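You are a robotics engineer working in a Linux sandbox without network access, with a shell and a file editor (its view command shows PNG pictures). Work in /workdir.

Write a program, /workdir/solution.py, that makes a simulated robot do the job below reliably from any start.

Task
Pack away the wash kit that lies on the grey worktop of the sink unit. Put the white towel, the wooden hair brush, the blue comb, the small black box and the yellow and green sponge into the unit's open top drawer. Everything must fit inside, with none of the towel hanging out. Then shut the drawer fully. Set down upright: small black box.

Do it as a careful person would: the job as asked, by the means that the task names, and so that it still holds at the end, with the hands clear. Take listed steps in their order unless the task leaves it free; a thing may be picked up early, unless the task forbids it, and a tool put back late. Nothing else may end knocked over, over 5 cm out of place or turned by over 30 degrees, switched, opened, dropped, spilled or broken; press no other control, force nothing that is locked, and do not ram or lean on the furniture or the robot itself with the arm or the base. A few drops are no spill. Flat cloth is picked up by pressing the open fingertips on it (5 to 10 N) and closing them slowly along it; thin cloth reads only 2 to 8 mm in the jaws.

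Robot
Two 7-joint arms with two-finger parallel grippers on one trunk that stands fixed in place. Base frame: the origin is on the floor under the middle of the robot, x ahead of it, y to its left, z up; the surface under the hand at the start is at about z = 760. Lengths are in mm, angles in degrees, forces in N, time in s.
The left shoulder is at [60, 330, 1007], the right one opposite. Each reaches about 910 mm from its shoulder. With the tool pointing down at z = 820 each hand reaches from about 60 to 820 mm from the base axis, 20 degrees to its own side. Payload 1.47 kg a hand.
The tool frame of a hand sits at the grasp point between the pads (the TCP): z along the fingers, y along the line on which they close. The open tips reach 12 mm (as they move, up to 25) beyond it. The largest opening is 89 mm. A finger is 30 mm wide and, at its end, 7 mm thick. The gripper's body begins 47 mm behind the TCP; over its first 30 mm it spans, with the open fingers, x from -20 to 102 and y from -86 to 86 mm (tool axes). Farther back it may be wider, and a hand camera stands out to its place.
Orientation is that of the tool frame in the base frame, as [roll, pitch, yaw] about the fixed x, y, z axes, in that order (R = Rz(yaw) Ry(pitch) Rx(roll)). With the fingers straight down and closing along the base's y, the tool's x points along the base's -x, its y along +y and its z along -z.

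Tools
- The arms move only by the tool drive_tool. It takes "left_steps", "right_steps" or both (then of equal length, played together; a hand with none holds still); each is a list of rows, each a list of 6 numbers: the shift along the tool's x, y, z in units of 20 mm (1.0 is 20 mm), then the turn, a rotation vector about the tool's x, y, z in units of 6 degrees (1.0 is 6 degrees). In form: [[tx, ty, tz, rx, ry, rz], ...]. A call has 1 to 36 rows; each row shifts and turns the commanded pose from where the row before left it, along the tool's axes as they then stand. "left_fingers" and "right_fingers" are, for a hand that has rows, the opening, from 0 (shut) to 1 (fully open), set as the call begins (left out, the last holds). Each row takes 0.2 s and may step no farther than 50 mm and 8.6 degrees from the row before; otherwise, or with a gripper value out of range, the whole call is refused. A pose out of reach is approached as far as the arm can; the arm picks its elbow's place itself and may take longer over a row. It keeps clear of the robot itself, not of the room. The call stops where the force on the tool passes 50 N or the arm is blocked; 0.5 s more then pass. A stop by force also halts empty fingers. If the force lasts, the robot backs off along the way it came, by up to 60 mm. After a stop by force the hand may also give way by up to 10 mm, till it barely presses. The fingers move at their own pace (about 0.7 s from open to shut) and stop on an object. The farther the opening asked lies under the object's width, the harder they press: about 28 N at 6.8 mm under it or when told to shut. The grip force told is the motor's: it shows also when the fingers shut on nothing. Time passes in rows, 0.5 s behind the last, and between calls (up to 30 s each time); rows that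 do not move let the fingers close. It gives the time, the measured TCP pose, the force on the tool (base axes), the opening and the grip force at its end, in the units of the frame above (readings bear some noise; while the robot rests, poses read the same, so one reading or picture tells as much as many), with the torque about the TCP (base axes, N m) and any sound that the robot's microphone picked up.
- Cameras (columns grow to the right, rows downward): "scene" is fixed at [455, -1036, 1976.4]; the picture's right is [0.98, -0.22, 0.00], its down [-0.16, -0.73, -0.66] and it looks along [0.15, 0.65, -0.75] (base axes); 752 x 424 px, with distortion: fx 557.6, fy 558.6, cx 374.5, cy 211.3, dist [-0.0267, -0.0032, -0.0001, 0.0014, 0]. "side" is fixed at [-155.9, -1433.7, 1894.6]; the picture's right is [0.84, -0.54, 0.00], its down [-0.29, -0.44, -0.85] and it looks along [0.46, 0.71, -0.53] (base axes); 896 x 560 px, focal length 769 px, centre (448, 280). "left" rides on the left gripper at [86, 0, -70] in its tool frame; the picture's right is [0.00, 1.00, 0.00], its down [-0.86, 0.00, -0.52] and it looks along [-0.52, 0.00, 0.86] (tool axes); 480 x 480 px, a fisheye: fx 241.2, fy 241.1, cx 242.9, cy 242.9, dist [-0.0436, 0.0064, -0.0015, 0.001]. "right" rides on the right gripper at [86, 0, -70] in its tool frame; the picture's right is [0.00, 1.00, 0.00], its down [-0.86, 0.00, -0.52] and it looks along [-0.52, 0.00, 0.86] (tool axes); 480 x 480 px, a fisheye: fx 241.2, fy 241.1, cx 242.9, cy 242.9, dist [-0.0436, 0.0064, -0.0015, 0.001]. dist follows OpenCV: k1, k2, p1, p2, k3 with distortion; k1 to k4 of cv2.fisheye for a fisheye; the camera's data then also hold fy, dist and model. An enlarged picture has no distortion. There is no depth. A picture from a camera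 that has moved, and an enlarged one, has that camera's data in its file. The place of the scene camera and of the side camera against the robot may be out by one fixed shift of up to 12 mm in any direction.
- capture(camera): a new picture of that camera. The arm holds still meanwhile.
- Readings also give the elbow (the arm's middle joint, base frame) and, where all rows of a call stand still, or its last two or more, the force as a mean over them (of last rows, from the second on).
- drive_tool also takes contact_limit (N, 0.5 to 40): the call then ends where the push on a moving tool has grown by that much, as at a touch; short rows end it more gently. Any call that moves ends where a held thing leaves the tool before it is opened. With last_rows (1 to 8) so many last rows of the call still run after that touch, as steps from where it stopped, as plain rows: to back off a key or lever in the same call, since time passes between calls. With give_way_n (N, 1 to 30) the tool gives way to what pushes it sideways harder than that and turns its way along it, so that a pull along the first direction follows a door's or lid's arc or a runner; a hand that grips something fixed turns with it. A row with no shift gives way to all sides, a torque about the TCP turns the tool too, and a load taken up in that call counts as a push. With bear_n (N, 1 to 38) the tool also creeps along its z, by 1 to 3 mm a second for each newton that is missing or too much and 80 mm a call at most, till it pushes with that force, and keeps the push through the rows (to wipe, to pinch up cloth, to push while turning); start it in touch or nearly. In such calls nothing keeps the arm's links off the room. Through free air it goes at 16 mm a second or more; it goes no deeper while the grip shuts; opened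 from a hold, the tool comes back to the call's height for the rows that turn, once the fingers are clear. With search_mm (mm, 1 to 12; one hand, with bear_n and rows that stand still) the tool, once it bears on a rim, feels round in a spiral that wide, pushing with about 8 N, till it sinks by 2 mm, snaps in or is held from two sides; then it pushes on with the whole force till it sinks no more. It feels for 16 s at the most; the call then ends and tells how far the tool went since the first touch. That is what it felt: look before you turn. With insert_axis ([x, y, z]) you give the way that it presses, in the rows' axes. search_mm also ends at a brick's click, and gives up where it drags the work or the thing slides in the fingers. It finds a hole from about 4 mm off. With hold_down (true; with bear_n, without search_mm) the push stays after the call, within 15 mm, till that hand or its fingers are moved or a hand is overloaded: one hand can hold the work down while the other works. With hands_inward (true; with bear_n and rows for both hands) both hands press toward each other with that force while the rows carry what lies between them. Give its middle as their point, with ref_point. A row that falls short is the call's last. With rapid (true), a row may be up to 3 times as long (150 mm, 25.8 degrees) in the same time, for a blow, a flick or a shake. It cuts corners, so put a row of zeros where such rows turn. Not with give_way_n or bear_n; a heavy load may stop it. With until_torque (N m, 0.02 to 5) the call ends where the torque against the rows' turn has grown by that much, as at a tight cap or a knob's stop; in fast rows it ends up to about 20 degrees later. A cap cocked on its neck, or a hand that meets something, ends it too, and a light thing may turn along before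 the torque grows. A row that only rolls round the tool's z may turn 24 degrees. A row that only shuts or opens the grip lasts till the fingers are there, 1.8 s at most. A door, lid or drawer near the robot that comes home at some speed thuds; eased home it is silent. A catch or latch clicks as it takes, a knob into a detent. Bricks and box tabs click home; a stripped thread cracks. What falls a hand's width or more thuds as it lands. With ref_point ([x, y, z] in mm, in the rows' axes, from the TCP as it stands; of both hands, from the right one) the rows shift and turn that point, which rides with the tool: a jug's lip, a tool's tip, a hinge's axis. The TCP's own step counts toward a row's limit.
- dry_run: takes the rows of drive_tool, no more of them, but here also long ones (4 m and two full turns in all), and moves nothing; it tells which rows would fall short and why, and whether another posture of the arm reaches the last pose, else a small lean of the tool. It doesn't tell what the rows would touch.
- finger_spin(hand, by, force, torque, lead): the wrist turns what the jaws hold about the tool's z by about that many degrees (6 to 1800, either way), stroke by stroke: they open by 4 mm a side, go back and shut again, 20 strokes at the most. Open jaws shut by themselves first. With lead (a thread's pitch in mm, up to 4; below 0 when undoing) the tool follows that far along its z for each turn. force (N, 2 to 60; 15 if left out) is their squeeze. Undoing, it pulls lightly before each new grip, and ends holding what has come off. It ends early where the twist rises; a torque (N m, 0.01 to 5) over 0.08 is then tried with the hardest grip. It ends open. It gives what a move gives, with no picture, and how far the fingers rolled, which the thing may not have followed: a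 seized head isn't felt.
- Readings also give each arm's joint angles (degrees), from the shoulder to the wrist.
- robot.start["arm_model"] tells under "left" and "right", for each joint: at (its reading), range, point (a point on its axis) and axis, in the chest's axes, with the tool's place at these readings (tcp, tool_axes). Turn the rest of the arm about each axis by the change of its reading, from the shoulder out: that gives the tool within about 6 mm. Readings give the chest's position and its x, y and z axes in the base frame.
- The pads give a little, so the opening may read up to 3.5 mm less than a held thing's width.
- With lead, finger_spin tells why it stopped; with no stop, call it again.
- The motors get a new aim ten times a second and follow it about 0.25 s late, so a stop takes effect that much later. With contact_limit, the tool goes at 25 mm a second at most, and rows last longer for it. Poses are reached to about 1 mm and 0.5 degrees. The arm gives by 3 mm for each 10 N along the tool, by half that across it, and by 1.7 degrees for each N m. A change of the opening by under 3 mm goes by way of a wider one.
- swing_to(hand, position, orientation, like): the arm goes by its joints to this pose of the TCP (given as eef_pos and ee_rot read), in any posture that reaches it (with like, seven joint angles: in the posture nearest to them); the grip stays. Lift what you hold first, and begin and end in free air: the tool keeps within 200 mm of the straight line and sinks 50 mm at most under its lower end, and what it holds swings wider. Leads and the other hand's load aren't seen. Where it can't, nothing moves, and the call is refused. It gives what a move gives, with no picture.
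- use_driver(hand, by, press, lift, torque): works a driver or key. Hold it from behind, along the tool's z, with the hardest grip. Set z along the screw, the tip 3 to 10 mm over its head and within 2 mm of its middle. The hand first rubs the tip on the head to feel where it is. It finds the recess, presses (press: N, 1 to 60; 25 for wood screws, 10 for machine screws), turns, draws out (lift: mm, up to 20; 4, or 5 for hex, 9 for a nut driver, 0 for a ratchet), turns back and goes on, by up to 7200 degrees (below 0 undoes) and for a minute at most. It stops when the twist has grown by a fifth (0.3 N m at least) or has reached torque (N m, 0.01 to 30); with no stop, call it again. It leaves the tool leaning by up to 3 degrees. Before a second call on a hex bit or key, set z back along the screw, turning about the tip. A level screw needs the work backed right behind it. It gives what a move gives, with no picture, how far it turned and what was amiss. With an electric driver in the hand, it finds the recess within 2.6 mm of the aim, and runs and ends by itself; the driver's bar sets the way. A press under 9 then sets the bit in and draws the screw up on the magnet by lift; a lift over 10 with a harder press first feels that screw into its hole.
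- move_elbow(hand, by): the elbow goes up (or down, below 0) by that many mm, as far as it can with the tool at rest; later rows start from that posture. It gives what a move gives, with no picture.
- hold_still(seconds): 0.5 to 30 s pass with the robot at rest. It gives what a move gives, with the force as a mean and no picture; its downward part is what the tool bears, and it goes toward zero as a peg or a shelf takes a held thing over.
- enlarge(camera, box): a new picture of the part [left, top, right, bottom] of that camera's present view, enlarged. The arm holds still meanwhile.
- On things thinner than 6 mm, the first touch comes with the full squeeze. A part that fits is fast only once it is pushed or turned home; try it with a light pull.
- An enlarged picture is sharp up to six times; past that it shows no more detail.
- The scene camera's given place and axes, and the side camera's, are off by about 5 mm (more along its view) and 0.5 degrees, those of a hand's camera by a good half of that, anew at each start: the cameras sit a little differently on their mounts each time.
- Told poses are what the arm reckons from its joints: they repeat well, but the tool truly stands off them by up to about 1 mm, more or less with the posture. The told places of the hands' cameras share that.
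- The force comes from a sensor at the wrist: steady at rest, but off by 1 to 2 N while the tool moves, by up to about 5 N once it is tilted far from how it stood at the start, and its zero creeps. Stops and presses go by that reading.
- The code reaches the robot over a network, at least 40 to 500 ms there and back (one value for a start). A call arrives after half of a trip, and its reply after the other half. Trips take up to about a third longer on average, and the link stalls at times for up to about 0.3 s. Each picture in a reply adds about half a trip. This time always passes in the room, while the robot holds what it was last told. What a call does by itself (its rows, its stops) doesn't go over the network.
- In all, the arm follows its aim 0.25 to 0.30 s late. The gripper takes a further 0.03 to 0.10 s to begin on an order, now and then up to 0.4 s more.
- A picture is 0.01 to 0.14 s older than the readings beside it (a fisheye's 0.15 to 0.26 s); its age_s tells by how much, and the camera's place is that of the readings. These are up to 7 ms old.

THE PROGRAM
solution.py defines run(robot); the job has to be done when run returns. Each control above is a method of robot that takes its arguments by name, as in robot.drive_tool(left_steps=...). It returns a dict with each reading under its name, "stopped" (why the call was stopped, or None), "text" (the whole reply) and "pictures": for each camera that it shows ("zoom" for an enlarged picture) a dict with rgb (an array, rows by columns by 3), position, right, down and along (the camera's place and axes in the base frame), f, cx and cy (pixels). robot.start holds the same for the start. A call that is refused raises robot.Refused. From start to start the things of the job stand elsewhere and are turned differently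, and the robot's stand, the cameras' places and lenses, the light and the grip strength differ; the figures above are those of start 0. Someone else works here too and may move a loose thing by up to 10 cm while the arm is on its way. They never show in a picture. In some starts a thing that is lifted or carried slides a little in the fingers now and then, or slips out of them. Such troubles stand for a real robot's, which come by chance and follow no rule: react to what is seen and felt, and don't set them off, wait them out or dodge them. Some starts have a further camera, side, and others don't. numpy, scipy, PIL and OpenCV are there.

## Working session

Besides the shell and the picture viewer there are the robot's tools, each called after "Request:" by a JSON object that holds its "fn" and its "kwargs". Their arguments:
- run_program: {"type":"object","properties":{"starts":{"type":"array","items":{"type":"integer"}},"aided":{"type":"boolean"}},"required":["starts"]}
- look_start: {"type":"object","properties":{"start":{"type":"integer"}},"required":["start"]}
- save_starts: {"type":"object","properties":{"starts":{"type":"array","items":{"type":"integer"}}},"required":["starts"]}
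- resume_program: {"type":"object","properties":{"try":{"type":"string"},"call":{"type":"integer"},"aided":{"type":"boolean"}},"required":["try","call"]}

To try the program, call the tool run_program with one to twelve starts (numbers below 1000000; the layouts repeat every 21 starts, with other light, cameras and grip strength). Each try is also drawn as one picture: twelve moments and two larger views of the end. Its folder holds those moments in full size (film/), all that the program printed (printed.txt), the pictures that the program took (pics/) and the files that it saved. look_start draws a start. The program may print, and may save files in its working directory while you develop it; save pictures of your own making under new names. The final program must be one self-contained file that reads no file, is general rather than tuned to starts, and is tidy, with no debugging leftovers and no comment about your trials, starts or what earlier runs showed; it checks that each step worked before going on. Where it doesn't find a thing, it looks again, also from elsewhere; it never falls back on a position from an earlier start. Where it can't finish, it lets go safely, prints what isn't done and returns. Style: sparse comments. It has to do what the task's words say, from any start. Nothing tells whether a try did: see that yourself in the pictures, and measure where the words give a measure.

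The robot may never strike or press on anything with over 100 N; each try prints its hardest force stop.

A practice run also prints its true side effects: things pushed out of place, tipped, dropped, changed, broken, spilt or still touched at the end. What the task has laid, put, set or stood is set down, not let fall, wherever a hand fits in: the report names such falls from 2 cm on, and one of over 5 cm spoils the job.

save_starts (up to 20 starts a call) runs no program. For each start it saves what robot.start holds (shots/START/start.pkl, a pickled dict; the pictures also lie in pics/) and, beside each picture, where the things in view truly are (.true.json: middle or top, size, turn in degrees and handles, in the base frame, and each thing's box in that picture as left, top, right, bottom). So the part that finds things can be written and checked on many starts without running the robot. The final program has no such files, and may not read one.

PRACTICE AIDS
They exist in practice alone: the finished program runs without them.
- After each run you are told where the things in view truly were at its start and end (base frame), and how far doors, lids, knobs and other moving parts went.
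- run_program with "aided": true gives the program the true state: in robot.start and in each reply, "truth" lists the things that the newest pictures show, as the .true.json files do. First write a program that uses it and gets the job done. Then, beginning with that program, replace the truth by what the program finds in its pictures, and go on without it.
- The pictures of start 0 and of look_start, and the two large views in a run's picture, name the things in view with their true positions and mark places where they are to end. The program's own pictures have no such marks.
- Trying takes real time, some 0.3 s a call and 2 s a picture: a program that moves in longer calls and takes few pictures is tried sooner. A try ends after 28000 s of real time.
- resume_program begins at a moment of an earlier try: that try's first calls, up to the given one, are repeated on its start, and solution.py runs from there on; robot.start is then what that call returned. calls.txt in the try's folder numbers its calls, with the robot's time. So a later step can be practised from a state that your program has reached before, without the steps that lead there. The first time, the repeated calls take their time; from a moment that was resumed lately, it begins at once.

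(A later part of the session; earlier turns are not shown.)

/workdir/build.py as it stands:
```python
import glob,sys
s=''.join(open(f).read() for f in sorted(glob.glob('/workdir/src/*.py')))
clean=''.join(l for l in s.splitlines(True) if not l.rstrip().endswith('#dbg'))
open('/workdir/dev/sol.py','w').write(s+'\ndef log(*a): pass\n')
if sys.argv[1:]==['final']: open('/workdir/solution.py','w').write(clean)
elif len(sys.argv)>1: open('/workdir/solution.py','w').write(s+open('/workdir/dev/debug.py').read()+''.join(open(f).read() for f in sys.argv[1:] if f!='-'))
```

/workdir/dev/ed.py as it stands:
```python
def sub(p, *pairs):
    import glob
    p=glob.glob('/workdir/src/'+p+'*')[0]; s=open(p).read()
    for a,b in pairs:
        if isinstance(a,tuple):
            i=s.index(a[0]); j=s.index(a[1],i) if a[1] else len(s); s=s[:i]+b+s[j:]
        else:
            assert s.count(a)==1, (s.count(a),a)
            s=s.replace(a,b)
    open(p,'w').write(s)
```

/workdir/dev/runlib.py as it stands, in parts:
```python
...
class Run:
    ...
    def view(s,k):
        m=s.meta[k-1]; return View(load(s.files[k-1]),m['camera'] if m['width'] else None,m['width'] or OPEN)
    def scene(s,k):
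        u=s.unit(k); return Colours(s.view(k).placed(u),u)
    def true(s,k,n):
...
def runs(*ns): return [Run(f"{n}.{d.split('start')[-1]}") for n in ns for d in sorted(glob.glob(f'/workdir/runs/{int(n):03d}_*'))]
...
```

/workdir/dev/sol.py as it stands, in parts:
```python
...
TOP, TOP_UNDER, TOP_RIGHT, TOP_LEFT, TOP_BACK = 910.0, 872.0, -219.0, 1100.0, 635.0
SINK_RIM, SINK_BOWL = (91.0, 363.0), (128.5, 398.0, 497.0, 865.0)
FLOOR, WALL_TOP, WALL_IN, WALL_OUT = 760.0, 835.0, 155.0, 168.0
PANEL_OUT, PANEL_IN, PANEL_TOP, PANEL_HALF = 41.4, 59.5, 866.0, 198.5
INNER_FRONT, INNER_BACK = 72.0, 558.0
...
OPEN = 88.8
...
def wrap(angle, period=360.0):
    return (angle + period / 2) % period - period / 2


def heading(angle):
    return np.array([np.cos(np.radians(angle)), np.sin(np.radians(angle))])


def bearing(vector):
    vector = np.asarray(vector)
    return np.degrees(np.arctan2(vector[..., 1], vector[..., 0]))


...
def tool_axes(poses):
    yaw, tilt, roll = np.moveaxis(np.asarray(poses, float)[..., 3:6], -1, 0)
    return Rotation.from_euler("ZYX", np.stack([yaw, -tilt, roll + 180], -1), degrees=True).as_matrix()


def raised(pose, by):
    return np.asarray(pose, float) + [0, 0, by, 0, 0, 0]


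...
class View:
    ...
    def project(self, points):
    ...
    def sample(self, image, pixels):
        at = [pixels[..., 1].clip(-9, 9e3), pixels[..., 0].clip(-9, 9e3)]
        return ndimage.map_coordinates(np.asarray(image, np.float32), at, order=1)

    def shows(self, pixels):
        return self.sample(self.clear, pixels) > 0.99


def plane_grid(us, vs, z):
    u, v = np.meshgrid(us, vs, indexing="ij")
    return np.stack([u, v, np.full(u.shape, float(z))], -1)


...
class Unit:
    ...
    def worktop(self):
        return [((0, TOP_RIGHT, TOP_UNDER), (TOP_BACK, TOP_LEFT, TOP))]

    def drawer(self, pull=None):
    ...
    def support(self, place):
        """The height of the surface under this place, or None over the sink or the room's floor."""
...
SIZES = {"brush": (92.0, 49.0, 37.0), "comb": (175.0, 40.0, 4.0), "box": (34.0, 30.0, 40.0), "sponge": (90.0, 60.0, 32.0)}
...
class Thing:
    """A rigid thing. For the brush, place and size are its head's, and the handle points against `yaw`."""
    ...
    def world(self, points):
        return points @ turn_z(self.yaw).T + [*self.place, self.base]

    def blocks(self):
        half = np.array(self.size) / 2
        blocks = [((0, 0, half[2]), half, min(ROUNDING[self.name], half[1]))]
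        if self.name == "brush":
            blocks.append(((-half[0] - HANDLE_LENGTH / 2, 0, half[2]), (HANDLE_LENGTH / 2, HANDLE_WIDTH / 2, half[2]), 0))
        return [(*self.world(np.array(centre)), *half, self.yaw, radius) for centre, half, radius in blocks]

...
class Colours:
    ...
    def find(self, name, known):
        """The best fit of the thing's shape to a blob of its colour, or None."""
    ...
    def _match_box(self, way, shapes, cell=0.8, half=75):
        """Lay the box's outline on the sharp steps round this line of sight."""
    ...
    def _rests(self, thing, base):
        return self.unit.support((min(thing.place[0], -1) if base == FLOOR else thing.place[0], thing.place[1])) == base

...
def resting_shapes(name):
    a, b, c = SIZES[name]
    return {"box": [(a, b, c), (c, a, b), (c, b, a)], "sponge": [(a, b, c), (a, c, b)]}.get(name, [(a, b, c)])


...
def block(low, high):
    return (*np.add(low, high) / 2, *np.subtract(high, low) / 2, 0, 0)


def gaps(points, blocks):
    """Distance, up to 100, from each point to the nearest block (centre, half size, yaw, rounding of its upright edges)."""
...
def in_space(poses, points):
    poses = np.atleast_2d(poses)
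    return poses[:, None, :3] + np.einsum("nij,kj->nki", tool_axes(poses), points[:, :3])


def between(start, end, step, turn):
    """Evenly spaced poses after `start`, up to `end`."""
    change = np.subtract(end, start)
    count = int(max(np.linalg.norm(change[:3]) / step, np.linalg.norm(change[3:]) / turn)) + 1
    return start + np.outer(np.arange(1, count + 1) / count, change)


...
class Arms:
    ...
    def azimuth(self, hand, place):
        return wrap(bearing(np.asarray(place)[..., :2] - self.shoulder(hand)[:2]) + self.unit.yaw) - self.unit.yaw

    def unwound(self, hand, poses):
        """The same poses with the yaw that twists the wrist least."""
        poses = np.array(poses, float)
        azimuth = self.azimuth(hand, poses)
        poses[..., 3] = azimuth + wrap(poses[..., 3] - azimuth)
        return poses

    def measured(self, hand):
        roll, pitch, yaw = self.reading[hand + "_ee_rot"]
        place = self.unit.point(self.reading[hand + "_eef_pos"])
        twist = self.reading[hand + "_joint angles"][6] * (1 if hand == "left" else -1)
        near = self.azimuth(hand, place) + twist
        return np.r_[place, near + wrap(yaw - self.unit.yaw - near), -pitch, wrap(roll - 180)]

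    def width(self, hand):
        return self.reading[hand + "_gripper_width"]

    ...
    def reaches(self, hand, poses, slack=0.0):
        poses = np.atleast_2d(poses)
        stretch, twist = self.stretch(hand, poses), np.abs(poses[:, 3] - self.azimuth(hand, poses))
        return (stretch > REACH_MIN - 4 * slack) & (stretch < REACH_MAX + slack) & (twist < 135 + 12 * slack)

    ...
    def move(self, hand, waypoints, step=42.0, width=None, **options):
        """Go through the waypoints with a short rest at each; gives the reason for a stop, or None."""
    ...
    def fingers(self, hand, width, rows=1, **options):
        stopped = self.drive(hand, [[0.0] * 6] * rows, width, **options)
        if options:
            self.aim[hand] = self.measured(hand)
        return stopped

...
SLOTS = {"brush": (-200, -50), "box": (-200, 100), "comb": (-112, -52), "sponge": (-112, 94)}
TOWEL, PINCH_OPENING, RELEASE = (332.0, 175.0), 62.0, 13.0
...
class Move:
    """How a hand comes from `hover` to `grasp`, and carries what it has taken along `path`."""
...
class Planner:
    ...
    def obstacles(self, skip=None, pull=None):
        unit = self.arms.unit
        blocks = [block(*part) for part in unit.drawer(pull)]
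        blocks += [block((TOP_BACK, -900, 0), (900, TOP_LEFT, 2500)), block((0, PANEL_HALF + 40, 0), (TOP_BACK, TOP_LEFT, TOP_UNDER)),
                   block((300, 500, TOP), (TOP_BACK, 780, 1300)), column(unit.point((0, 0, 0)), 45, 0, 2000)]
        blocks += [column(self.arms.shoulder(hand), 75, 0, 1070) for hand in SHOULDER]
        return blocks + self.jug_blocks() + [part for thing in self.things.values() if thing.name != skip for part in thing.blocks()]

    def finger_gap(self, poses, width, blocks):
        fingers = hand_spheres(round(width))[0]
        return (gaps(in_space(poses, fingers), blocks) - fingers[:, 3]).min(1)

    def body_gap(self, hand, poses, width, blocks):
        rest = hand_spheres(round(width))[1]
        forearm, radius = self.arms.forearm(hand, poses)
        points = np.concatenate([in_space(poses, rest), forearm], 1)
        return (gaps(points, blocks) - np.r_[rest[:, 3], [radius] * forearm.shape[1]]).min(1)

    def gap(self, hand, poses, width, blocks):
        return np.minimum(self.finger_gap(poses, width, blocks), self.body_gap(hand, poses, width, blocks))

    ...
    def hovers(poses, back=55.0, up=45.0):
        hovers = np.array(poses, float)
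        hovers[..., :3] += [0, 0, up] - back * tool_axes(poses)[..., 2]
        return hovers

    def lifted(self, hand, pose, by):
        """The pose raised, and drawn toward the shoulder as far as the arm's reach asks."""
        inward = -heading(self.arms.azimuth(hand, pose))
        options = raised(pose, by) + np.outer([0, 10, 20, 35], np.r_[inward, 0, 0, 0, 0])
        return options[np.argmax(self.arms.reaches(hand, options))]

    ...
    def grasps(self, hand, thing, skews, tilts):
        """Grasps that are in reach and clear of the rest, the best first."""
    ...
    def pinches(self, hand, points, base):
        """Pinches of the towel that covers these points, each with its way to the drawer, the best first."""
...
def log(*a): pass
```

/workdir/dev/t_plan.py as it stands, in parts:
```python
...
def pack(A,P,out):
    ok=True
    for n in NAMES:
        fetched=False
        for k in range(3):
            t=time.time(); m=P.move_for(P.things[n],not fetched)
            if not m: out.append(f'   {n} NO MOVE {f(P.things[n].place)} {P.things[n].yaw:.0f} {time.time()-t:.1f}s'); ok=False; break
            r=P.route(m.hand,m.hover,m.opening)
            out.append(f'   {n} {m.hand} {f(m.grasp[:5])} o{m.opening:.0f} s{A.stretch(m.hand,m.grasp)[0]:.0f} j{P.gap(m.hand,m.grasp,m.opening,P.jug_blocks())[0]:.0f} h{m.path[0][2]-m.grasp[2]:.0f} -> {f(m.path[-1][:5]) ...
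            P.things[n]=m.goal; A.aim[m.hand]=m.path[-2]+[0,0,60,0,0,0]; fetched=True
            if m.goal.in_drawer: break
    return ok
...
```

```bash
cd /workdir/dev && cat runlib.py | head -50; python3 runlib.py 13.12 3 32 33 34 37 38 40
```

```text
from sol import *
import pickle,glob,sys,re
from camlib import load
sys.path.append('/workdir'); from mont import mont
NAMES={'brush':'wooden hair brush','comb':'comb','box':'small black box','sponge':'sponge'}
class Run:
    def __init__(s,n):
        n=str(n).split('.'); s.dir=glob.glob(f'/workdir/runs/{int(n[0]):03d}_start'+(n[1] if n[1:] else '*'))[0]
        s.start=int(s.dir.split('start')[-1]); s.name=f'{n[0]}.{s.start}'
        s.meta=pickle.load(open(s.dir+'/pics.pkl','rb'))
        s.files=[f for f in sorted(glob.glob(s.dir+'/pics/*.png')) if not f.split('/')[-1].startswith('000')]
    def __len__(s): return min(len(s.meta),len(s.files))
    def unit(s,k):
        first=next((i for i,m in enumerate(s.meta) if m['unit'][0]!=s.meta[0]['unit'][0]),0)
        return Unit(*s.meta[max(k-1,first)]['unit'])
    def view(s,k):
        m=s.meta[k-1]; return View(load(s.files[k-1]),m['camera'] if m['width'] else None,m['width'] or OPEN)
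    def scene(s,k):
        u=s.unit(k); return Colours(s.view(k).placed(u),u)
    def true(s,k,n):
        T={t['name']:t for t in s.meta[k-1]['truth'] or []}; t=T.get(NAMES[n]); unit=s.unit(k)
        if not t: return None
        c=unit.point(t['centre'])
        if n=='sponge':
            q=np.array(t['corners'])[:,:2]; y=bearing(max((q[1]-q[0],q[2]-q[1]),key=np.linalg.norm))
        else: y=t['yaw']+(90 if n=='box' else 0)
        y-=unit.yaw
        return c[:2]+(45.5*heading(y) if n=='brush' else 0),y,c[2]
def runs(*ns): return [Run(f"{n}.{d.split('start')[-1]}") for n in ns for d in sorted(glob.glob(f'/workdir/runs/{int(n):03d}_*'))]
def start_views(R): return [View(load(f),c if (c:=f.split('_')[-1][:-4]) in SHOULDER else None) for f in sorted(glob.glob(R.dir+'/pics/000_*.png'))]
def bgr(v): return np.uint8(v.rgb[...,::-1]).copy()
if __name__=='__main__':
    R=Run(sys.argv[1]); ks=[int(k) for k in sys.argv[3:]]; ims=[]
    for k in ks:
        im=cv2.resize(bgr(R.view(k)),(480,480),interpolation=cv2.INTER_AREA); cv2.putText(im,str(k),(3,16),0,.6,(0,0,255),2); ims.append(im)
    mont(ims,'/workdir/pics/m.png',int(sys.argv[2]))
```

View /workdir/pics/m.png

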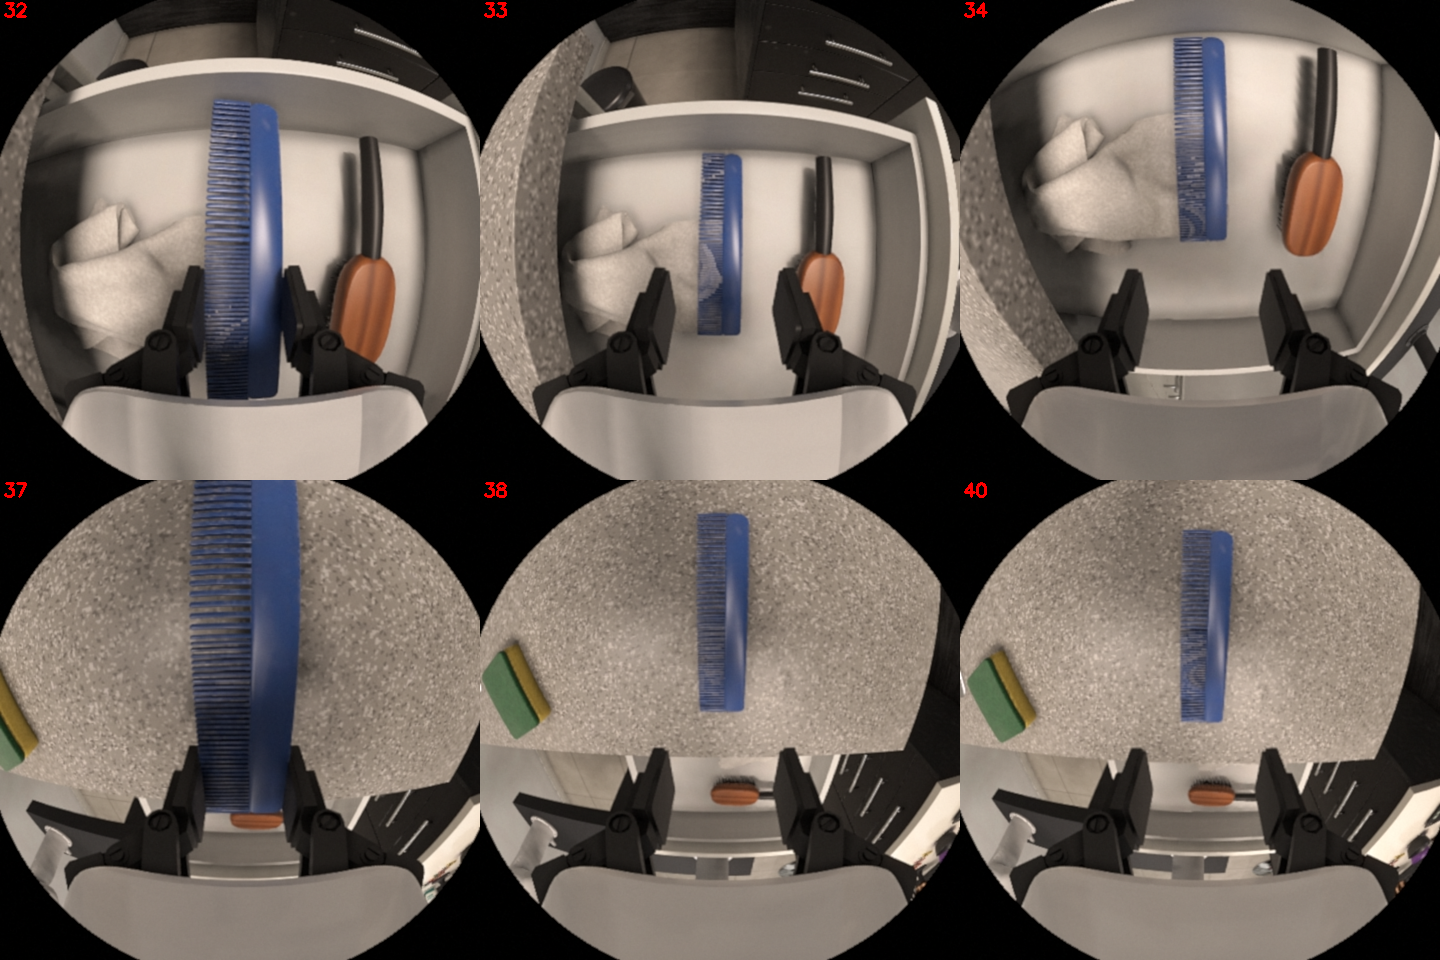

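```bash
cd /workdir/dev && cat v6.py; python3 - <<'E'
from ed import sub
sub('40',("        return best if dark and self._rests(best, base) else None\n",
'''        body = view.project(best.world(plane_grid([-8, 0, 8], [-8, 0, 8], best.size[2])))
        colour = np.median(view.sample(self.blue - self.red, body))
        self.dbg.append(round(float(colour), 2))  #dbg
        return best if dark and abs(colour) < 0.25 and self._rests(best, base) else None
'''),
("            fits = [self._match_box(way, resting_shapes(name)) for way in ways]\n",
'''            others = [part for other in known.keys() - {"box"} for part in known[other].blocks()]
            fits = [fit for way in ways if (fit := self._match_box(way, resting_shapes(name)))
                    and (fit.error < 3 or gaps(fit.world(np.array([[0, 0, 2.0]])), others)[0] > 10)]
'''))
E
cd .. && python3 build.py && cd dev && cat > v7.py <<'E'
from runlib import *
for R in runs(*map(int,sys.argv[1:])):
    out=[]
    for k in range(1,len(R)+1):
        t=R.true(k,'box')
        if t is None: continue
        sc=R.scene(k); th=Thing('box',t[0],t[1],t[2]-20,SIZES['box'])
        px=sc.view.project(th.world(plane_grid([-8,0,8],[-8,0,8],40)))
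        if sc.view.shows(px).all(): out.append(int(100*np.median(sc.view.sample(sc.blue-sc.red,px))))
    print(R.name,out)
R=Run('13.12')
for k in (33,34,35,38,39,41):
    sc=R.scene(k); f=sc.find('box',{}); print(k,f and (f.place.round(),round(f.error,1)),getattr(sc,'dbg',None))
E
python3 v7.py 8 12 13
```

```text
from runlib import *
import time
for name in sys.argv[1].split(','):
  for R in (runs(name) if '.' not in name else [Run(name)]):
    for k in (map(int,sys.argv[2:]) if sys.argv[2:] else range(1,len(R)+1)):
        if k>len(R): continue
        sc=R.scene(k); o=f'{R.name:5s} {k:2d}{"z" if not sc.view.model else " "}'; F={}
        for n in ('brush','comb','sponge'):
            f=sc.find(n,F)
            if f: F[n]=f
        n='box'; fits=[]; m=sc._match_box
        def rec(*a):
            r=m(*a); fits.append(r and sc.dbg); return r
        sc._match_box=rec; t0=time.time()
        f=sc.find(n,F); t=R.true(k,n); dt=time.time()-t0
        if t:
            c=np.r_[t[0],t[2]]; vis=sc.view.shows(sc.view.project(c)[None])[0]; dist=np.linalg.norm(c-sc.view.origin)
        if f and t: o+=' | %s %4.1f %4.1f y%3.0f e%.1f%s d%3.0f'%(n,*(f.place-t[0]),wrap(f.yaw-t[1],180),f.error,' ' if f.upright else '!',dist)
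        elif f: o+=' | %s ?(%3.0f %3.0f) e%.1f     '%(n,*f.place,f.error)
        elif t and vis: o+=f' | {n} MISSED d{dist:3.0f}'+' '*11
        print(o,'%.1fs'%dt,sorted(x for x in fits if x)[:3])
8.0 [1, 0, 2, 4, 0, 3, 0, 1, 2, 3, 2, 3]
8.1 [4, 5, 5, 5, 6, 5, 4, 3, 5, 4, 1, 0, 6, 1, 2, 3, 4]
8.3 [3, 4, 6, 1, 1, 3, 0, 1, 1, 1, 1, 1, 1, 1, 1, 0, 0, 1, 0, 1, 1, 1, 1, 2, 0, 1, 1, 1, 1, 1, 1, 1, 1, 0, 1, 1, 2, 1, 0, 2, 1, 0, 1, 0, 1, 1, 0, 0, 1, 2, 1, 1, 1, 0, 2, 1, 1, 2, 0, 0, 1, 0, 1, 1, 1]
12.11 [3]
12.12 [3, 3, 4, 4]
12.13 [3, 3, 5]
12.17 [2, 3, 3]
12.19 [2, 3]
12.4 [5]
12.5 [2]
12.6 [5, 6, 5]
12.8 [4, 5]
13.12 [3, 4, 4, 3, 5, 5, 5, 5, 5, 5, 4, 4, 3, 0, 0, -1, 0, 0, -1, -1, 0, 0, 3, 11, 3, 3, 11, 3, 2, 8, 8]
13.17 [3, 3, 5, 1, 3, 2, -4, -1, -1, -1, -2, -1, -1, 3]
13.4 [5, 5, 6, 6]
33 None [4.1, 4.7, 4.8, 0.29]
34 None [7.8, 8.5, 8.5, 0.02]
35 (array([-182.,    4.]), np.float64(4.7)) [4.7, 5.2, 5.0, 0.0]
38 None [6.4, 6.8, 7.3, -0.02]
39 None None
41 None None
```

```bash
cd /workdir/dev && python3 - <<'E'
from ed import sub
sub('40',("abs(colour) < 0.25","abs(colour) < 0.18"),
('''    def moved(self, place''','''    @property
    def overhangs(self):
        """Whether one end juts out over the drawer, far enough for the fingers."""
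        along, across = np.abs(heading(self.yaw))
        return not self.in_drawer and abs(self.place[1]) < WALL_IN - 15 and self.place[0] + 24 + 40 * across < 72 * along

    def moved(self, place'''))
sub('50',("""def along(waypoints, step=18.0, turn=8.0):
    return np.vstack([between(a, b, step, turn) for a, b in zip(waypoints, waypoints[1:])])
""","""def along(waypoints, step=18.0, turn=8.0):
    return np.vstack([waypoints[0], *(between(a, b, step, turn) for a, b in zip(waypoints, waypoints[1:]))])
"""),
("        poses = np.vstack([self.aim[hand], along([self.aim[hand], *waypoints], 400, 30)])\n","        poses = along([self.aim[hand], *waypoints], 200, 30)\n"),
('''    def feasible(self''','''    def raise_elbow(self, hand):
        """An elbow that has drifted aside takes the shoulder joints toward their ends."""
        if 20 < abs(self.reading[hand + "_joint angles"][2]) < 90:
            log("elbow", self.reading[hand + "_joint angles"])  #dbg
            self.reading = self.robot.move_elbow(hand=hand, by=150)
            log("elbow", self.reading[hand + "_joint angles"], self.measured(hand) - self.aim[hand])  #dbg

    def feasible(self'''))
sub('60',
("TOWEL, PINCH_OPENING, RELEASE = (332.0, 175.0), 62.0, 13.0\n","TOWEL, PINCH_OPENING, RELEASE, SKIM = (332.0, 175.0), 62.0, 13.0, 12.0\n"),
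('''    return [(turn, *option) for turn in (0, 180) for option in options]
''','''    if thing.name == "comb" and thing.overhangs:
        along, across = heading(thing.yaw)
        options.append((-(thing.place[0] + 24 + 40 * abs(across)) / along, width, -14, -100))
    return [(turn, *option) for turn in (0, 180) for option in options]
'''),
("    width: float\n    path","    width: float\n    depth: float = 0.0\n    path"),
("        poses = np.vstack([waypoints[0], along(waypoints)])\n","        poses = along(waypoints)\n"),
("""                          self.body_gap(hand, way, width[k], thing.blocks()).min() + 3)
""","""                          self.body_gap(hand, way, width[k], thing.blocks()).min() + 3,
                          self.finger_gap(way, opening, self.surfaces()).min() + 2 if height[k] < 0 else 100)
"""),
("Move(hand, hovers[k], poses[k], opening, width[k])))","Move(hand, hovers[k], poses[k], opening, width[k], max(-height[k], 0))))"),
("yield Move(hand, hovers[i], poses[i], PINCH_OPENING, 5.0, path)","yield Move(hand, hovers[i], poses[i], PINCH_OPENING, 5.0, path=path)"),
(("    def spots(self","    def pinches(self"),'''    def neighbours(self, thing, in_drawer):
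        """What the thing must keep clear of; the sponge may lie on the comb."""
        return self.obstacles((thing.name, "comb") if thing.name == "sponge" and in_drawer else (thing.name,))

    def spots(self, thing, region):
        """Free places for the thing, as rows of u, v, yaw and cost, the best first."""
        pull, yaws = self.arms.unit.pull, range(0, 360, 30)
        if region == "drawer":
            home = np.add(SLOTS[thing.name], (350 - pull, 0))
            us, vs = home[0] + np.arange(-120, 121, 10), home[1] + np.arange(-240, 241, 10)
            us, vs = us[(us > INNER_FRONT - pull) & (us < -40)], vs[np.abs(vs) < WALL_IN]
        elif region == "edge":
            home, us, vs, yaws = np.array([28, np.clip(thing.place[1], -40, 40)]), [28], np.arange(-130, 131, 10), (0, 180)
        else:
            home, us, vs = np.array([75, 20]), np.arange(75, 300, 25), np.arange(-130, 300, 25)
        spots = np.array(list(itertools.product(us, vs, yaws, [0])), float)
        spots[:, 3] = np.linalg.norm(spots[:, :2] - home, axis=1)
        footprint = thing.footprint()
        middle = (footprint.min(0) + footprint.max(0)) / 2
        poses = np.c_[spots[:, :2], np.full(len(spots), (FLOOR if region == "drawer" else TOP) + 2), spots[:, 2], 0 * spots[:, :2]]
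        points = in_space(poses, footprint - middle)
        spots[:, :2] = in_space(poses, -middle[None])[:, 0, :2]
        margin = gaps(points, self.neighbours(thing, region == "drawer")).min(1)
        if region == "drawer":
            good = (margin > 9) & (points[..., 0].max(1) < -15)
            spots[:, 3] += 400 * (gaps(points, self.obstacles((thing.name,))) < 3).mean(1)
            if len(self.heap):
                covered = (cKDTree(self.heap).query(points[..., :2], distance_upper_bound=8)[0] < 8).mean(1)
                spots[:, 3] += covered * (2000 if thing.name == "box" else 150)
        elif region == "edge":
            good = margin > 25
        else:
            good = (margin > 35) & (points[..., 0].min(1) > 25) & (points[..., 1].min(1) > TOP_RIGHT + 25)
            good &= points[..., 1].max(1) < SINK_RIM[1] - 15
        spots = spots[good]
        return spots[np.argsort(spots[:, 3])]

    def carry(self, move, thing, spots, base, limit, flip):
        """Fill in the way from the grasp to a spot that costs at most `limit` more than the best; `flip` stands the thing on its end."""
        hand, arms, size = move.hand, self.arms, SIZES[thing.name] if flip else thing.size
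        centre = (thing.world(np.array([0, 0, thing.size[2] / 2])) - move.grasp[:3]) @ tool_axes(move.grasp)
        poses = np.tile(move.grasp, (len(spots), 1))
        poses[:, 3] += spots[:, 2] - thing.yaw
        poses[:, 4] += flip
        poses[:, :3] = np.c_[spots[:, :2], np.full(len(spots), base + size[2] / 2 + move.depth)] - tool_axes(poses) @ centre
        poses = arms.unwound(hand, poses)
        twist = np.abs(poses[:, 3] - arms.azimuth(hand, poses))
        cost = spots[:, 3] + (np.abs(wrap(poses[:, 3] - 90, 180)) if base == FLOOR else twist)
        usable = (cost < cost.min() + limit) & arms.reaches(hand, poses) & arms.reaches(hand, raised(poses, TOP + 40 - base))
        cost += (np.abs(poses[:, 3] - move.grasp[3]) + twist) / 12
        if base == TOP:
            usable &= arms.reaches(hand, poses * [1, 1, 1, 1, 0.1, 0] + [0, 0, 100, 0, 0, 0])
        others, surfaces, opening = self.neighbours(thing, base == FLOOR), self.surfaces(), min(move.width + RELEASE, OPEN)

        def has_room(k):
            way = np.linspace(poses[k], raised(poses[k], TOP + 40 - base), 7)
            return (self.finger_gap(way[:3], opening, others).min() > 5 and self.finger_gap(way[0], move.width, surfaces)[0] > -0.5
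                    and self.body_gap(hand, way, opening, others + surfaces).min() > 7)

        for k in itertools.islice(filter(has_room, sorted(np.flatnonzero(usable), key=lambda k: cost[k])[:150]), 4):
            for path in self.carry_paths(move, thing, poses[k], base, flip):
                if self.carries(move, thing, along(path[:-1])):
                    return replace(move, path=path, goal=Thing(thing.name, spots[k, :2], spots[k, 2], base, size))
        return None

    def carries(self, move, thing, poses):
        """Whether the hand and its load keep clear of everything at these poses."""
        outline = np.vstack([thing.footprint() + [0, 0, z] for z in (0, thing.size[2])])
        load = in_space(poses, (thing.world(outline) - move.grasp[:3]) @ tool_axes(move.grasp))
        blocks = self.obstacles((thing.name,)) + self.surfaces()
        low = load[load[..., 2] < FLOOR + 35]
        if len(low) and len(self.heap) and cKDTree(self.heap).query(low[:, :2])[0].min() < 8:
            return False
        return (self.arms.reaches(move.hand, poses, 3).all() and gaps(load, blocks).min() > 6
                and self.gap(move.hand, poses, move.width, blocks).min() > 4)

    def carry_paths(self, move, thing, goal, base, flip):
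        """Ways from the grasp to the goal: low ones first, and into or out of the drawer only over the worktop's front edge."""
        heights = [thing.base + SKIM, FLOOR + 52] if thing.in_drawer and base == FLOOR else [] if flip else [TOP + SKIM]
        backs, sideways = ((0, 50, 100), (0,)) if thing.in_drawer else ((0,), (0, -60, 60, -120, 120))
        for height, back, aside, share in itertools.product(heights + [TOP + 65], backs, sideways, (0.5, 1, 0)):
            height += move.depth
            clear = raised(move.grasp, min(FLOOR + 52, height) - thing.base)
            path = [clear, clear - [back, 0, 0, 0, 0, 0]] if thing.in_drawer else []
            start = self.lifted(move.hand, move.grasp - [back, 0, 0, 0, 0, 0], height - thing.base)
            end = raised(goal, height - base - move.depth)
            via = start + share * (end - start)
            via[:3] = (start[:3] + end[:3]) / 2
            if (base == FLOOR) != thing.in_drawer:
                outer = start if base == FLOOR else end
                via[:2] = min(outer[0], 70), np.clip(outer[1], -90, 90)
            detour = (start + via) / 2 if base == FLOOR else via
            detour[:2] += aside * heading(bearing(via - start) + 90)
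            if aside and (self.arms.unit.support(detour) != TOP or detour[0] < 30):
                continue
            over = [raised(goal, PANEL_TOP + 12 - FLOOR)] if base == FLOOR and height > TOP else []
            path += [start, *[detour] * bool(aside), via, end, *over, goal]
            yield [pose for pose, last in zip(path, [move.grasp] + path) if np.abs(pose - last).max() > 1]

    def moves(self, thing, may_shift):
        """Moves into the drawer or, where that helps and is allowed, to a handier place on the worktop; the best first."""
        leaning, skews = range(-35, 61, 5), (0, -10, 10, -20, 20)
        fetch = [("worktop", skews, leaning, np.inf, 0)] * may_shift
        if thing.name == "box" and not thing.upright:
            stages = [("worktop", (0,), (55, 50), np.inf, -90), ("worktop", (0,), (-35, -40), np.inf, 90), *fetch]
        else:
            stages = [("drawer", (0,), range(-10, 21, 5), 45, 0), *fetch * (not thing.in_drawer), ("drawer", (0,), leaning, np.inf, 0)]
            if thing.name == "comb" and may_shift and not thing.in_drawer:
                stages = stages[::2] if thing.overhangs else [("edge", skews, leaning, np.inf, 0), *fetch, *stages[::2]]
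        spots = {region: self.spots(thing, region) for region in {stage[0] for stage in stages}}
        for hand, (region, skews, tilts, limit, flip) in itertools.product(self.hands, stages):
            places = spots[region]
            if region == "worktop" and not flip:
                gain = np.linalg.norm(thing.place - (75, 20)) - np.linalg.norm(places[:, :2] - (75, 20), axis=1)
                places = places[(gain > 30) | (np.abs(wrap(places[:, 2] - thing.yaw, 180)) > 40) | thing.in_drawer]
            for grasp in itertools.islice(self.grasps(hand, thing, skews, tilts), 10 * bool(len(places))):
                if not flip or abs(wrap(grasp.grasp[3] - thing.yaw, 180)) < 45:
                    if move := self.carry(grasp, thing, places, FLOOR if region == "drawer" else TOP, limit, flip):
                        yield move

'''),
("    def obstacles(self, skip=None, pull=None):\n        unit = self.arms.unit\n        blocks = [block(*part) for part in unit.drawer(pull)]","    def obstacles(self, skip=()):\n        unit = self.arms.unit\n        blocks = [block(*part) for part in unit.drawer()]"),
("if thing.name != skip for part","if thing.name not in skip for part"),
("self.obstacles(thing.name), [(cost","self.obstacles((thing.name,)), [(cost"),
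(("    def surfaces(self, pull=None):","    def jug_blocks"),'''    def surfaces(self):
        unit = self.arms.unit
        return [block(*unit.worktop()[0]), block((PANEL_IN - unit.pull, -WALL_OUT, 730), (INNER_BACK - unit.pull, WALL_OUT, FLOOR))]

'''))
sub('10',("import dataclass, field","import dataclass, field, replace"))
sub('30',("""    def drawer(self, pull=None):
        out = self.pull if pull is None else pull
""","""    def drawer(self):
        out = self.pull
"""))
E
sed -i 's/m=P.move_for(P.things\[n\],not fetched)/m=next(P.moves(P.things[n],k<2),None)/; s/for k in range(3):/for k in range(4):/' t_plan.py
sed -i "s/h{m.path\[0\]\[2\]-m.grasp\[2\]:.0f}/h{m.path[0][2]-m.grasp[2]:.0f} n{len(m.path)} d{m.depth:.0f}/" t_plan.py
cd .. && python3 build.py && cd dev && (python3 t_plan.py 0 1 2 3 4 5 6 7 8 9 10 > /tmp/a.txt & python3 t_plan.py 11 12 13 14 15 16 17 18 19 20 > /tmp/b.txt; wait; cat /tmp/a.txt /tmp/b.txt | cut -c1-135 | sed 's/\[(.left.*//')
```

```text
0 [('right', 1), ('left', 1)] ['(-167 5 1066 -7 31 0)', '(185 186 1186 22 31 0)', '(205 -20 1175 -28 41 0)']
   brush right (191 48 944 21 15) o75 s594 j43 h12 n5 d0 -> (-190 -89 794 90 15) s310  route 1 0.4s
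   comb right (213 140 938 0 20) o66 s595 j43 h12 n4 d-0 -> (31 40 938 0 20) s414 FETCH route 1 0.3s
   comb right (-24 40 920 0 0) o66 s446 j43 h26 n5 d14 -> (-112 0 784 -90 0) s332  route 1 0.2s
   box right (289 315 942 52 55) o60 s629 j43 h12 n4 d0 -> (65 20 942 0 55) s336 FETCH route 1 0.1s
   box right (75 20 941 -0 0) o60 s546 j43 h12 n5 d0 -> (-190 100 791 90 0) s255  route 1 0.1s
   sponge right (310 220 939 -27 55) o86 s635 j43 h12 n4 d0 -> (68 20 939 0 55) s339 FETCH route 1 0.3s
   sponge right (75 20 936 -0 0) o86 s545 j43 h12 n5 d0 -> (-112 94 786 90 0) s331  route 1 0.2s
1 
   brush left (410 106 945 19 40) o75 s628 j43 h12 n4 d0 -> (200 66 945 -90 40) s470 FETCH route 1 0.3s
   brush left (200 60 942 -90 5) o75 s583 j43 h65 n5 d0 -> (-190 -85 792 -90 5) s559  route 1 0.3s
   comb left (166 237 934 24 0) o66 s454 j43 h65 n4 d-0 -> (28 -0 934 -0 0) s566 FETCH route 1 0.3s
   comb left (-24 0 920 0 0) o66 s546 j43 h26 n5 d14 -> (-112 0 784 -90 0) s502  route 1 0.2s
   box left (370 218 943 -45 10) o60 s578 j15 h65 n5 d0 -> (-190 102 793 -90 10) s352  route 1 0.2s
   sponge left (74 80 936 8 0) o86 s517 j43 h12 n5 d0 -> (-112 94 786 -90 0) s410  route 1 0.2s
2 
   brush left (261 40 945 9 20) o75 s608 j43 h12 n5 d0 -> (-190 -10 795 -90 20) s425  route 1 0.3s
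   comb left (82 106 934 -128 0) o66 s499 j43 h12 n4 d-0 -> (28 40 934 0 0) s531 FETCH route 1 0.3s
   comb left (-24 40 920 0 0) o66 s509 j43 h26 n5 d14 -> (-112 0 784 -90 0) s502  route 1 0.2s
   box left (217 311 941 -63 0) o60 s453 j43 h12 n5 d0 -> (-190 100 791 -90 0) s396  route 1 0.1s
   sponge left (315 178 937 -80 5) o86 s582 j43 h12 n5 d0 -> (-112 95 787 -90 5) s388  route 1 0.3s
3 
   brush left (249 51 942 -13 5) o75 s589 j43 h12 n5 d0 -> (-190 -85 792 -90 5) s420  route 1 0.3s
   comb left (237 184 934 3 0) o66 s536 j43 h12 n4 d-0 -> (3 40 934 0 0) s443 FETCH route 1 0.3s
   comb left (-24 40 920 0 0) o66 s423 j43 h26 n5 d14 -> (-112 0 784 -90 0) s383  route 1 0.2s
   box left (56 271 941 -32 0) o60 s356 j43 h12 n5 d0 -> (-190 100 791 -90 0) s263  route 1 0.1s
   sponge left (181 291 936 -33 0) o86 s454 j43 h12 n5 d0 -> (-112 94 786 -90 0) s299  route 1 0.3s
4 
   brush left (364 68 945 -97 35) o87 s623 j35 h12 n4 d0 -> (163 68 945 -40 35) s432 FETCH route 1 0.5s
   brush left (168 64 941 -60 0) o75 s580 j43 h12 n5 d0 -> (-190 -86 791 -90 0) s582  route 1 0.3s
   comb left (61 47 934 -80 0) o66 s538 j43 h12 n4 d-0 -> (28 40 934 0 0) s531 FETCH route 1 0.3s
   comb left (-24 40 920 0 0) o66 s509 j43 h26 n5 d14 -> (-112 0 784 -90 0) s502  route 1 0.2s
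   box left (328 271 945 63 20) o56 s568 j32 h12 n6 d0 -> (-190 104 795 -90 20) s311  route 1 0.2s
   sponge left (186 237 936 42 0) o86 s469 j43 h12 n5 d0 -> (-112 94 786 -90 0) s410  route 1 0.4s
5 
   brush left (53 -79 943 -86 10) o75 s605 j43 h12 n5 d0 -> (-190 -12 793 -90 10) s466  route 1 0.4s
   comb left (275 86 937 -52 10) o66 s583 j43 h65 n4 d-0 -> (34 10 937 -0 10) s543 FETCH route 1 0.3s
   comb left (-24 10 920 0 0) o66 s536 j43 h26 n5 d14 -> (-112 0 784 -90 0) s502  route 1 0.2s
   box left (130 84 941 -67 0) o56 s544 j43 h12 n5 d0 -> (-190 100 791 -90 0) s396  route 1 0.1s
   sponge left (129 313 936 32 0) o86 s385 j43 h12 n5 d0 -> (-112 94 786 -90 0) s410  route 1 0.2s
6 
   brush left (86 -98 944 -79 15) o75 s612 j43 h12 n5 d0 -> (-190 -83 794 -90 15) s517  route 1 0.3s
   comb left (166 182 934 -44 0) o66 s490 j43 h12 n4 d-0 -> (28 40 934 0 0) s531 FETCH route 1 0.3s
   comb left (-24 40 920 0 0) o66 s509 j43 h26 n5 d14 -> (-112 0 784 -90 0) s502  route 1 0.3s
   box left (403 122 945 22 40) o60 s619 j21 h12 n4 d0 -> (71 27 945 -60 40) s399 FETCH route 1 0.3s
   box left (75 20 941 -60 0) o60 s569 j43 h12 n5 d0 -> (-190 100 791 -90 0) s396  route 1 0.1s
   sponge left (164 315 936 -10 0) o86 s408 j38 h12 n5 d0 -> (-112 94 786 -90 0) s410  route 1 0.3s
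7 
   brush left (302 66 944 -16 15) o75 s604 j43 h12 n5 d0 -> (-190 -83 794 -90 15) s517  route 1 0.3s
   comb left (72 159 934 -26 0) o66 s452 j43 h12 n4 d-0 -> (28 40 934 0 0) s531 FETCH route 1 0.3s
   comb left (-24 40 920 0 0) o66 s509 j43 h26 n5 d14 -> (-112 0 784 -90 0) s502  route 1 0.2s
   box left (260 237 941 -12 0) o56 s525 j39 h12 n5 d0 -> (-190 100 791 -90 0) s396  route 1 0.1s
   sponge left (55 283 936 -27 0) o86 s355 j43 h12 n5 d0 -> (-112 94 786 -90 0) s410  route 1 0.2s
8 
   brush left (202 101 941 -30 0) o75 s572 j43 h65 n5 d0 -> (-190 -14 791 -90 0) s510  route 1 0.3s
   comb left (205 239 934 -46 0) o66 s480 j35 h65 n4 d-0 -> (28 -0 934 0 0) s566 FETCH route 1 0.3s
   comb left (-24 0 920 0 0) o66 s546 j43 h26 n5 d14 -> (-112 0 784 -90 0) s502  route 1 0.2s
   box left (378 125 944 -12 45) o72 s521 j7 h12 n4 d0 -> (72 3 944 -70 45) s406 FETCH route 1 0.4s
   box left (75 -5 941 -90 0) o60 s591 j43 h12 n5 d0 -> (-190 100 791 -90 0) s396  route 1 0.1s
   sponge left (71 81 936 12 0) o86 s515 j43 h12 n5 d0 -> (-112 94 786 -90 0) s410  route 1 0.2s
9 
   brush left (108 50 941 0 0) o75 s559 j43 h12 n5 d0 -> (-190 -14 791 -90 0) s510  route 1 0.3s
   comb left (107 147 934 27 0) o66 s480 j43 h12 n4 d-0 -> (28 40 934 0 0) s531 FETCH route 1 0.3s
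   comb left (-24 40 920 0 0) o66 s509 j43 h26 n5 d14 -> (-112 0 784 -90 0) s502  route 1 0.2s
   box left (166 316 941 -52 0) o56 s412 j43 h12 n5 d0 -> (-190 100 791 -90 0) s396  route 1 0.1s
   sponge left (49 305 936 -117 0) o86 s338 j43 h12 n5 d0 -> (-112 94 786 -90 0) s410  route 1 0.3s
10 
   brush left (140 83 941 26 0) o75 s549 j43 h12 n5 d0 -> (-190 -86 791 -90 0) s582  route 1 0.3s
   comb left (109 229 934 -91 0) o66 s422 j43 h12 n4 d-0 -> (28 40 934 -0 0) s531 FETCH route 1 0.3s
   comb left (-24 40 920 0 0) o66 s509 j43 h26 n5 d14 -> (-112 0 784 -90 0) s502  route 1 0.2s
   box left (295 336 941 -11 0) o60 s505 j39 h12 n5 d0 -> (-190 100 791 -90 0) s396  route 1 0.1s
   sponge left (292 170 936 5 0) o86 s585 j43 h12 n5 d0 -> (-112 94 786 -90 0) s410  route 1 0.2s
11 
   brush left (108 38 941 20 0) o75 s569 j43 h12 n5 d0 -> (-190 -14 791 -90 0) s510  route 1 0.4s
   comb left (144 162 934 -15 0) o66 s490 j43 h12 n4 d-0 -> (28 40 934 0 0) s531 FETCH route 1 0.3s
   comb left (-24 40 920 0 0) o66 s509 j43 h26 n5 d14 -> (-112 0 784 -90 0) s502  route 1 0.2s
   box left (292 253 944 -136 -15) o49 s528 j7 h12 n4 d0 -> (77 42 944 -60 -15) s619 FETCH route 1 1.0s
   box left (75 45 941 -60 0) o60 s548 j43 h12 n5 d0 -> (-190 100 791 -90 0) s396  route 1 0.1s
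   sponge left (69 274 936 -77 0) o86 s369 j43 h12 n5 d0 -> (-112 94 786 -90 0) s410  route 1 0.3s
12 [('right', 1), ('left', 1)] ['(-167 5 1066 -7 31 0)', '(185 186 1186 22 31 0)', '(205 -20 1175 -28 41 0)']
   brush right (71 -41 941 -95 0) o75 s549 j43 h12 n5 d0 -> (-190 -14 791 -90 0) s258  route 1 0.4s
   comb right (146 144 936 -15 5) o66 s597 j43 h12 n4 d-0 -> (31 40 936 0 5) s480 FETCH route 1 0.3s
   comb right (-24 40 920 0 0) o66 s446 j43 h26 n5 d14 -> (-112 0 784 -90 0) s332  route 1 0.2s
   box right (300 51 945 -11 35) o60 s622 j43 h12 n4 d0 -> (68 20 945 0 35) s392 FETCH route 1 0.1s
   box right (75 20 941 -0 0) o60 s546 j43 h12 n5 d0 -> (-190 100 791 90 0) s255  route 1 0.1s
   sponge right (93 255 936 20 0) o86 s593 j43 h12 n5 d0 -> (-112 94 786 90 0) s331  route 1 0.3s
13 [('right', 1), ('left', 1)] ['(-167 4 1066 -7 31 0)', '(147 156 1175 31 41 0)', '(199 -35 1175 -17 41 0)']
   brush right (64 68 941 88 0) o75 s582 j43 h12 n4 d0 -> (-190 -14 791 90 0) s307  route 1 0.3s
   comb right (194 182 938 -9 25) o66 s616 j43 h12 n4 d-0 -> (29 40 938 0 25) s439 FETCH route 1 0.3s
   comb right (-24 40 920 0 0) o66 s493 j43 h26 n5 d14 -> (-112 0 784 -90 0) s381  route 1 0.2s
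   box right (240 8 944 40 45) o60 s626 j43 h12 n4 d0 -> (66 20 944 0 45) s408 FETCH route 1 0.1s
   box right (74 20 942 -0 5) o60 s570 j43 h12 n5 d0 -> (-190 99 792 90 5) s302  route 1 0.1s
   sponge right (102 308 939 32 15) o86 s599 j43 h12 n5 d0 -> (-112 92 789 90 15) s379  route 1 0.3s
14 
   brush left (240 128 941 -90 0) o75 s577 j43 h12 n5 d0 -> (-190 -14 791 -90 0) s510  route 1 0.3s
   comb left (99 140 934 -15 0) o66 s481 j43 h12 n4 d-0 -> (28 40 934 0 0) s531 FETCH route 1 0.3s
   comb left (-24 40 920 0 0) o66 s509 j43 h26 n5 d14 -> (-112 0 784 -90 0) s502  route 1 0.3s
   box left (200 334 941 35 0) o60 s428 j36 h12 n5 d0 -> (-190 100 791 -90 0) s396  route 1 0.2s
   sponge left (55 275 936 27 0) o86 s361 j43 h12 n5 d0 -> (-112 94 786 -90 0) s410  route 1 0.2s
15 
   brush left (277 108 943 11 10) o75 s591 j43 h65 n5 d0 -> (-190 -12 793 -90 10) s466  route 1 0.4s
   comb left (50 -10 934 -114 0) o66 s583 j43 h12 n4 d-0 -> (28 -10 934 0 0) s575 FETCH route 1 0.3s
   comb left (-24 -10 920 -0 0) o66 s555 j43 h26 n5 d14 -> (-112 0 784 -90 0) s502  route 1 0.2s
   box left (186 60 941 -10 0) o56 s593 j43 h12 n5 d0 -> (-190 100 791 -90 0) s396  route 1 0.1s
   sponge left (175 312 936 36 0) o86 s418 j43 h12 n5 d0 -> (-112 94 786 -90 0) s410  route 1 0.3s
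16 
   brush left (286 112 942 -54 5) o75 s598 j43 h12 n6 d0 -> (-190 -13 792 -90 5) s488  route 1 0.4s
   comb left (49 -23 934 -78 0) o66 s594 j43 h12 n4 d-0 -> (28 -20 934 0 0) s584 FETCH route 1 0.3s
   comb left (-24 -20 920 0 0) o66 s564 j43 h26 n5 d14 -> (-112 0 784 -90 0) s502  route 1 0.2s
   box left (157 117 941 -83 0) o60 s533 j43 h12 n5 d0 -> (-190 100 791 -90 0) s396  route 1 0.1s
   sponge left (58 293 936 -135 0) o86 s351 j43 h12 n5 d0 -> (-112 94 786 -90 0) s410  route 1 0.2s
17 
   brush left (259 52 945 8 20) o75 s596 j43 h12 n5 d0 -> (-190 -82 795 -90 20) s497  route 1 0.3s
   comb left (150 170 934 -3 0) o66 s488 j43 h12 n4 d-0 -> (28 40 934 0 0) s531 FETCH route 1 0.3s
   comb left (-24 40 920 0 0) o66 s509 j43 h26 n5 d14 -> (-112 0 784 -90 0) s502  route 1 0.2s
   box left (387 140 944 -57 15) o56 s615 j10 h12 n5 d0 -> (-190 103 794 -90 15) s330  route 1 0.1s
   sponge left (224 304 936 3 0) o86 s460 j43 h12 n5 d0 -> (-112 94 786 -90 0) s410  route 1 0.3s
18 
   brush left (112 53 941 -148 0) o75 s559 j43 h12 n5 d0 -> (-190 -86 791 -90 0) s582  route 1 0.3s
   comb left (321 158 936 -6 5) o66 s596 j40 h12 n4 d-0 -> (6 40 936 0 5) s516 FETCH route 1 0.3s
   comb left (-24 40 920 0 0) o66 s509 j43 h26 n5 d14 -> (-112 0 784 -90 0) s502  route 1 0.2s
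   box left (161 225 941 -58 0) o60 s461 j43 h12 n5 d0 -> (-190 100 791 -90 0) s396  route 1 0.1s
   sponge left (80 251 936 -87 0) o86 s391 j43 h12 n5 d0 -> (-112 94 786 -90 0) s410  route 1 0.3s
19 [('right', 1), ('left', 1)] ['(-167 4 1066 -7 31 0)', '(147 156 1175 31 41 0)', '(199 -35 1175 -17 41 0)']
   brush right (112 50 943 0 10) o75 s584 j43 h12 n5 d0 -> (-190 -12 793 -90 10) s301  route 1 0.3s
   comb right (90 140 936 0 5) o66 s589 j43 h12 n4 d-0 -> (31 40 936 0 5) s527 FETCH route 1 0.3s
   comb right (-24 40 920 -0 0) o66 s493 j43 h26 n5 d14 -> (-112 0 784 -90 0) s381  route 1 0.2s
   box right (194 287 945 -10 35) o60 s616 j43 h12 n4 d0 -> (68 20 945 -0 35) s441 FETCH route 1 0.2s
   box right (74 20 942 -0 5) o60 s570 j43 h12 n5 d0 -> (-190 99 792 90 5) s302  route 1 0.1s
   sponge right (75 269 939 -46 15) o86 s600 j43 h12 n5 d0 -> (-112 96 789 -90 15) s392  route 1 0.2s
20 
   brush left (192 45 943 7 10) o75 s586 j43 h12 n5 d0 -> (-190 -12 793 -90 10) s466  route 1 0.3s
   comb left (67 140 934 0 0) o66 s465 j43 h12 n4 d-0 -> (28 40 934 0 0) s531 FETCH route 1 0.3s
   comb left (-24 40 920 0 0) o66 s509 j43 h26 n5 d14 -> (-112 0 784 -90 0) s502  route 1 0.2s
   box left (195 309 941 -67 0) o60 s437 j33 h12 n5 d0 -> (-190 100 791 -90 0) s396  route 1 0.1s
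   sponge left (72 278 936 -22 0) o86 s368 j43 h12 n5 d0 -> (-112 94 786 -90 0) s410  route 1 0.3s
```

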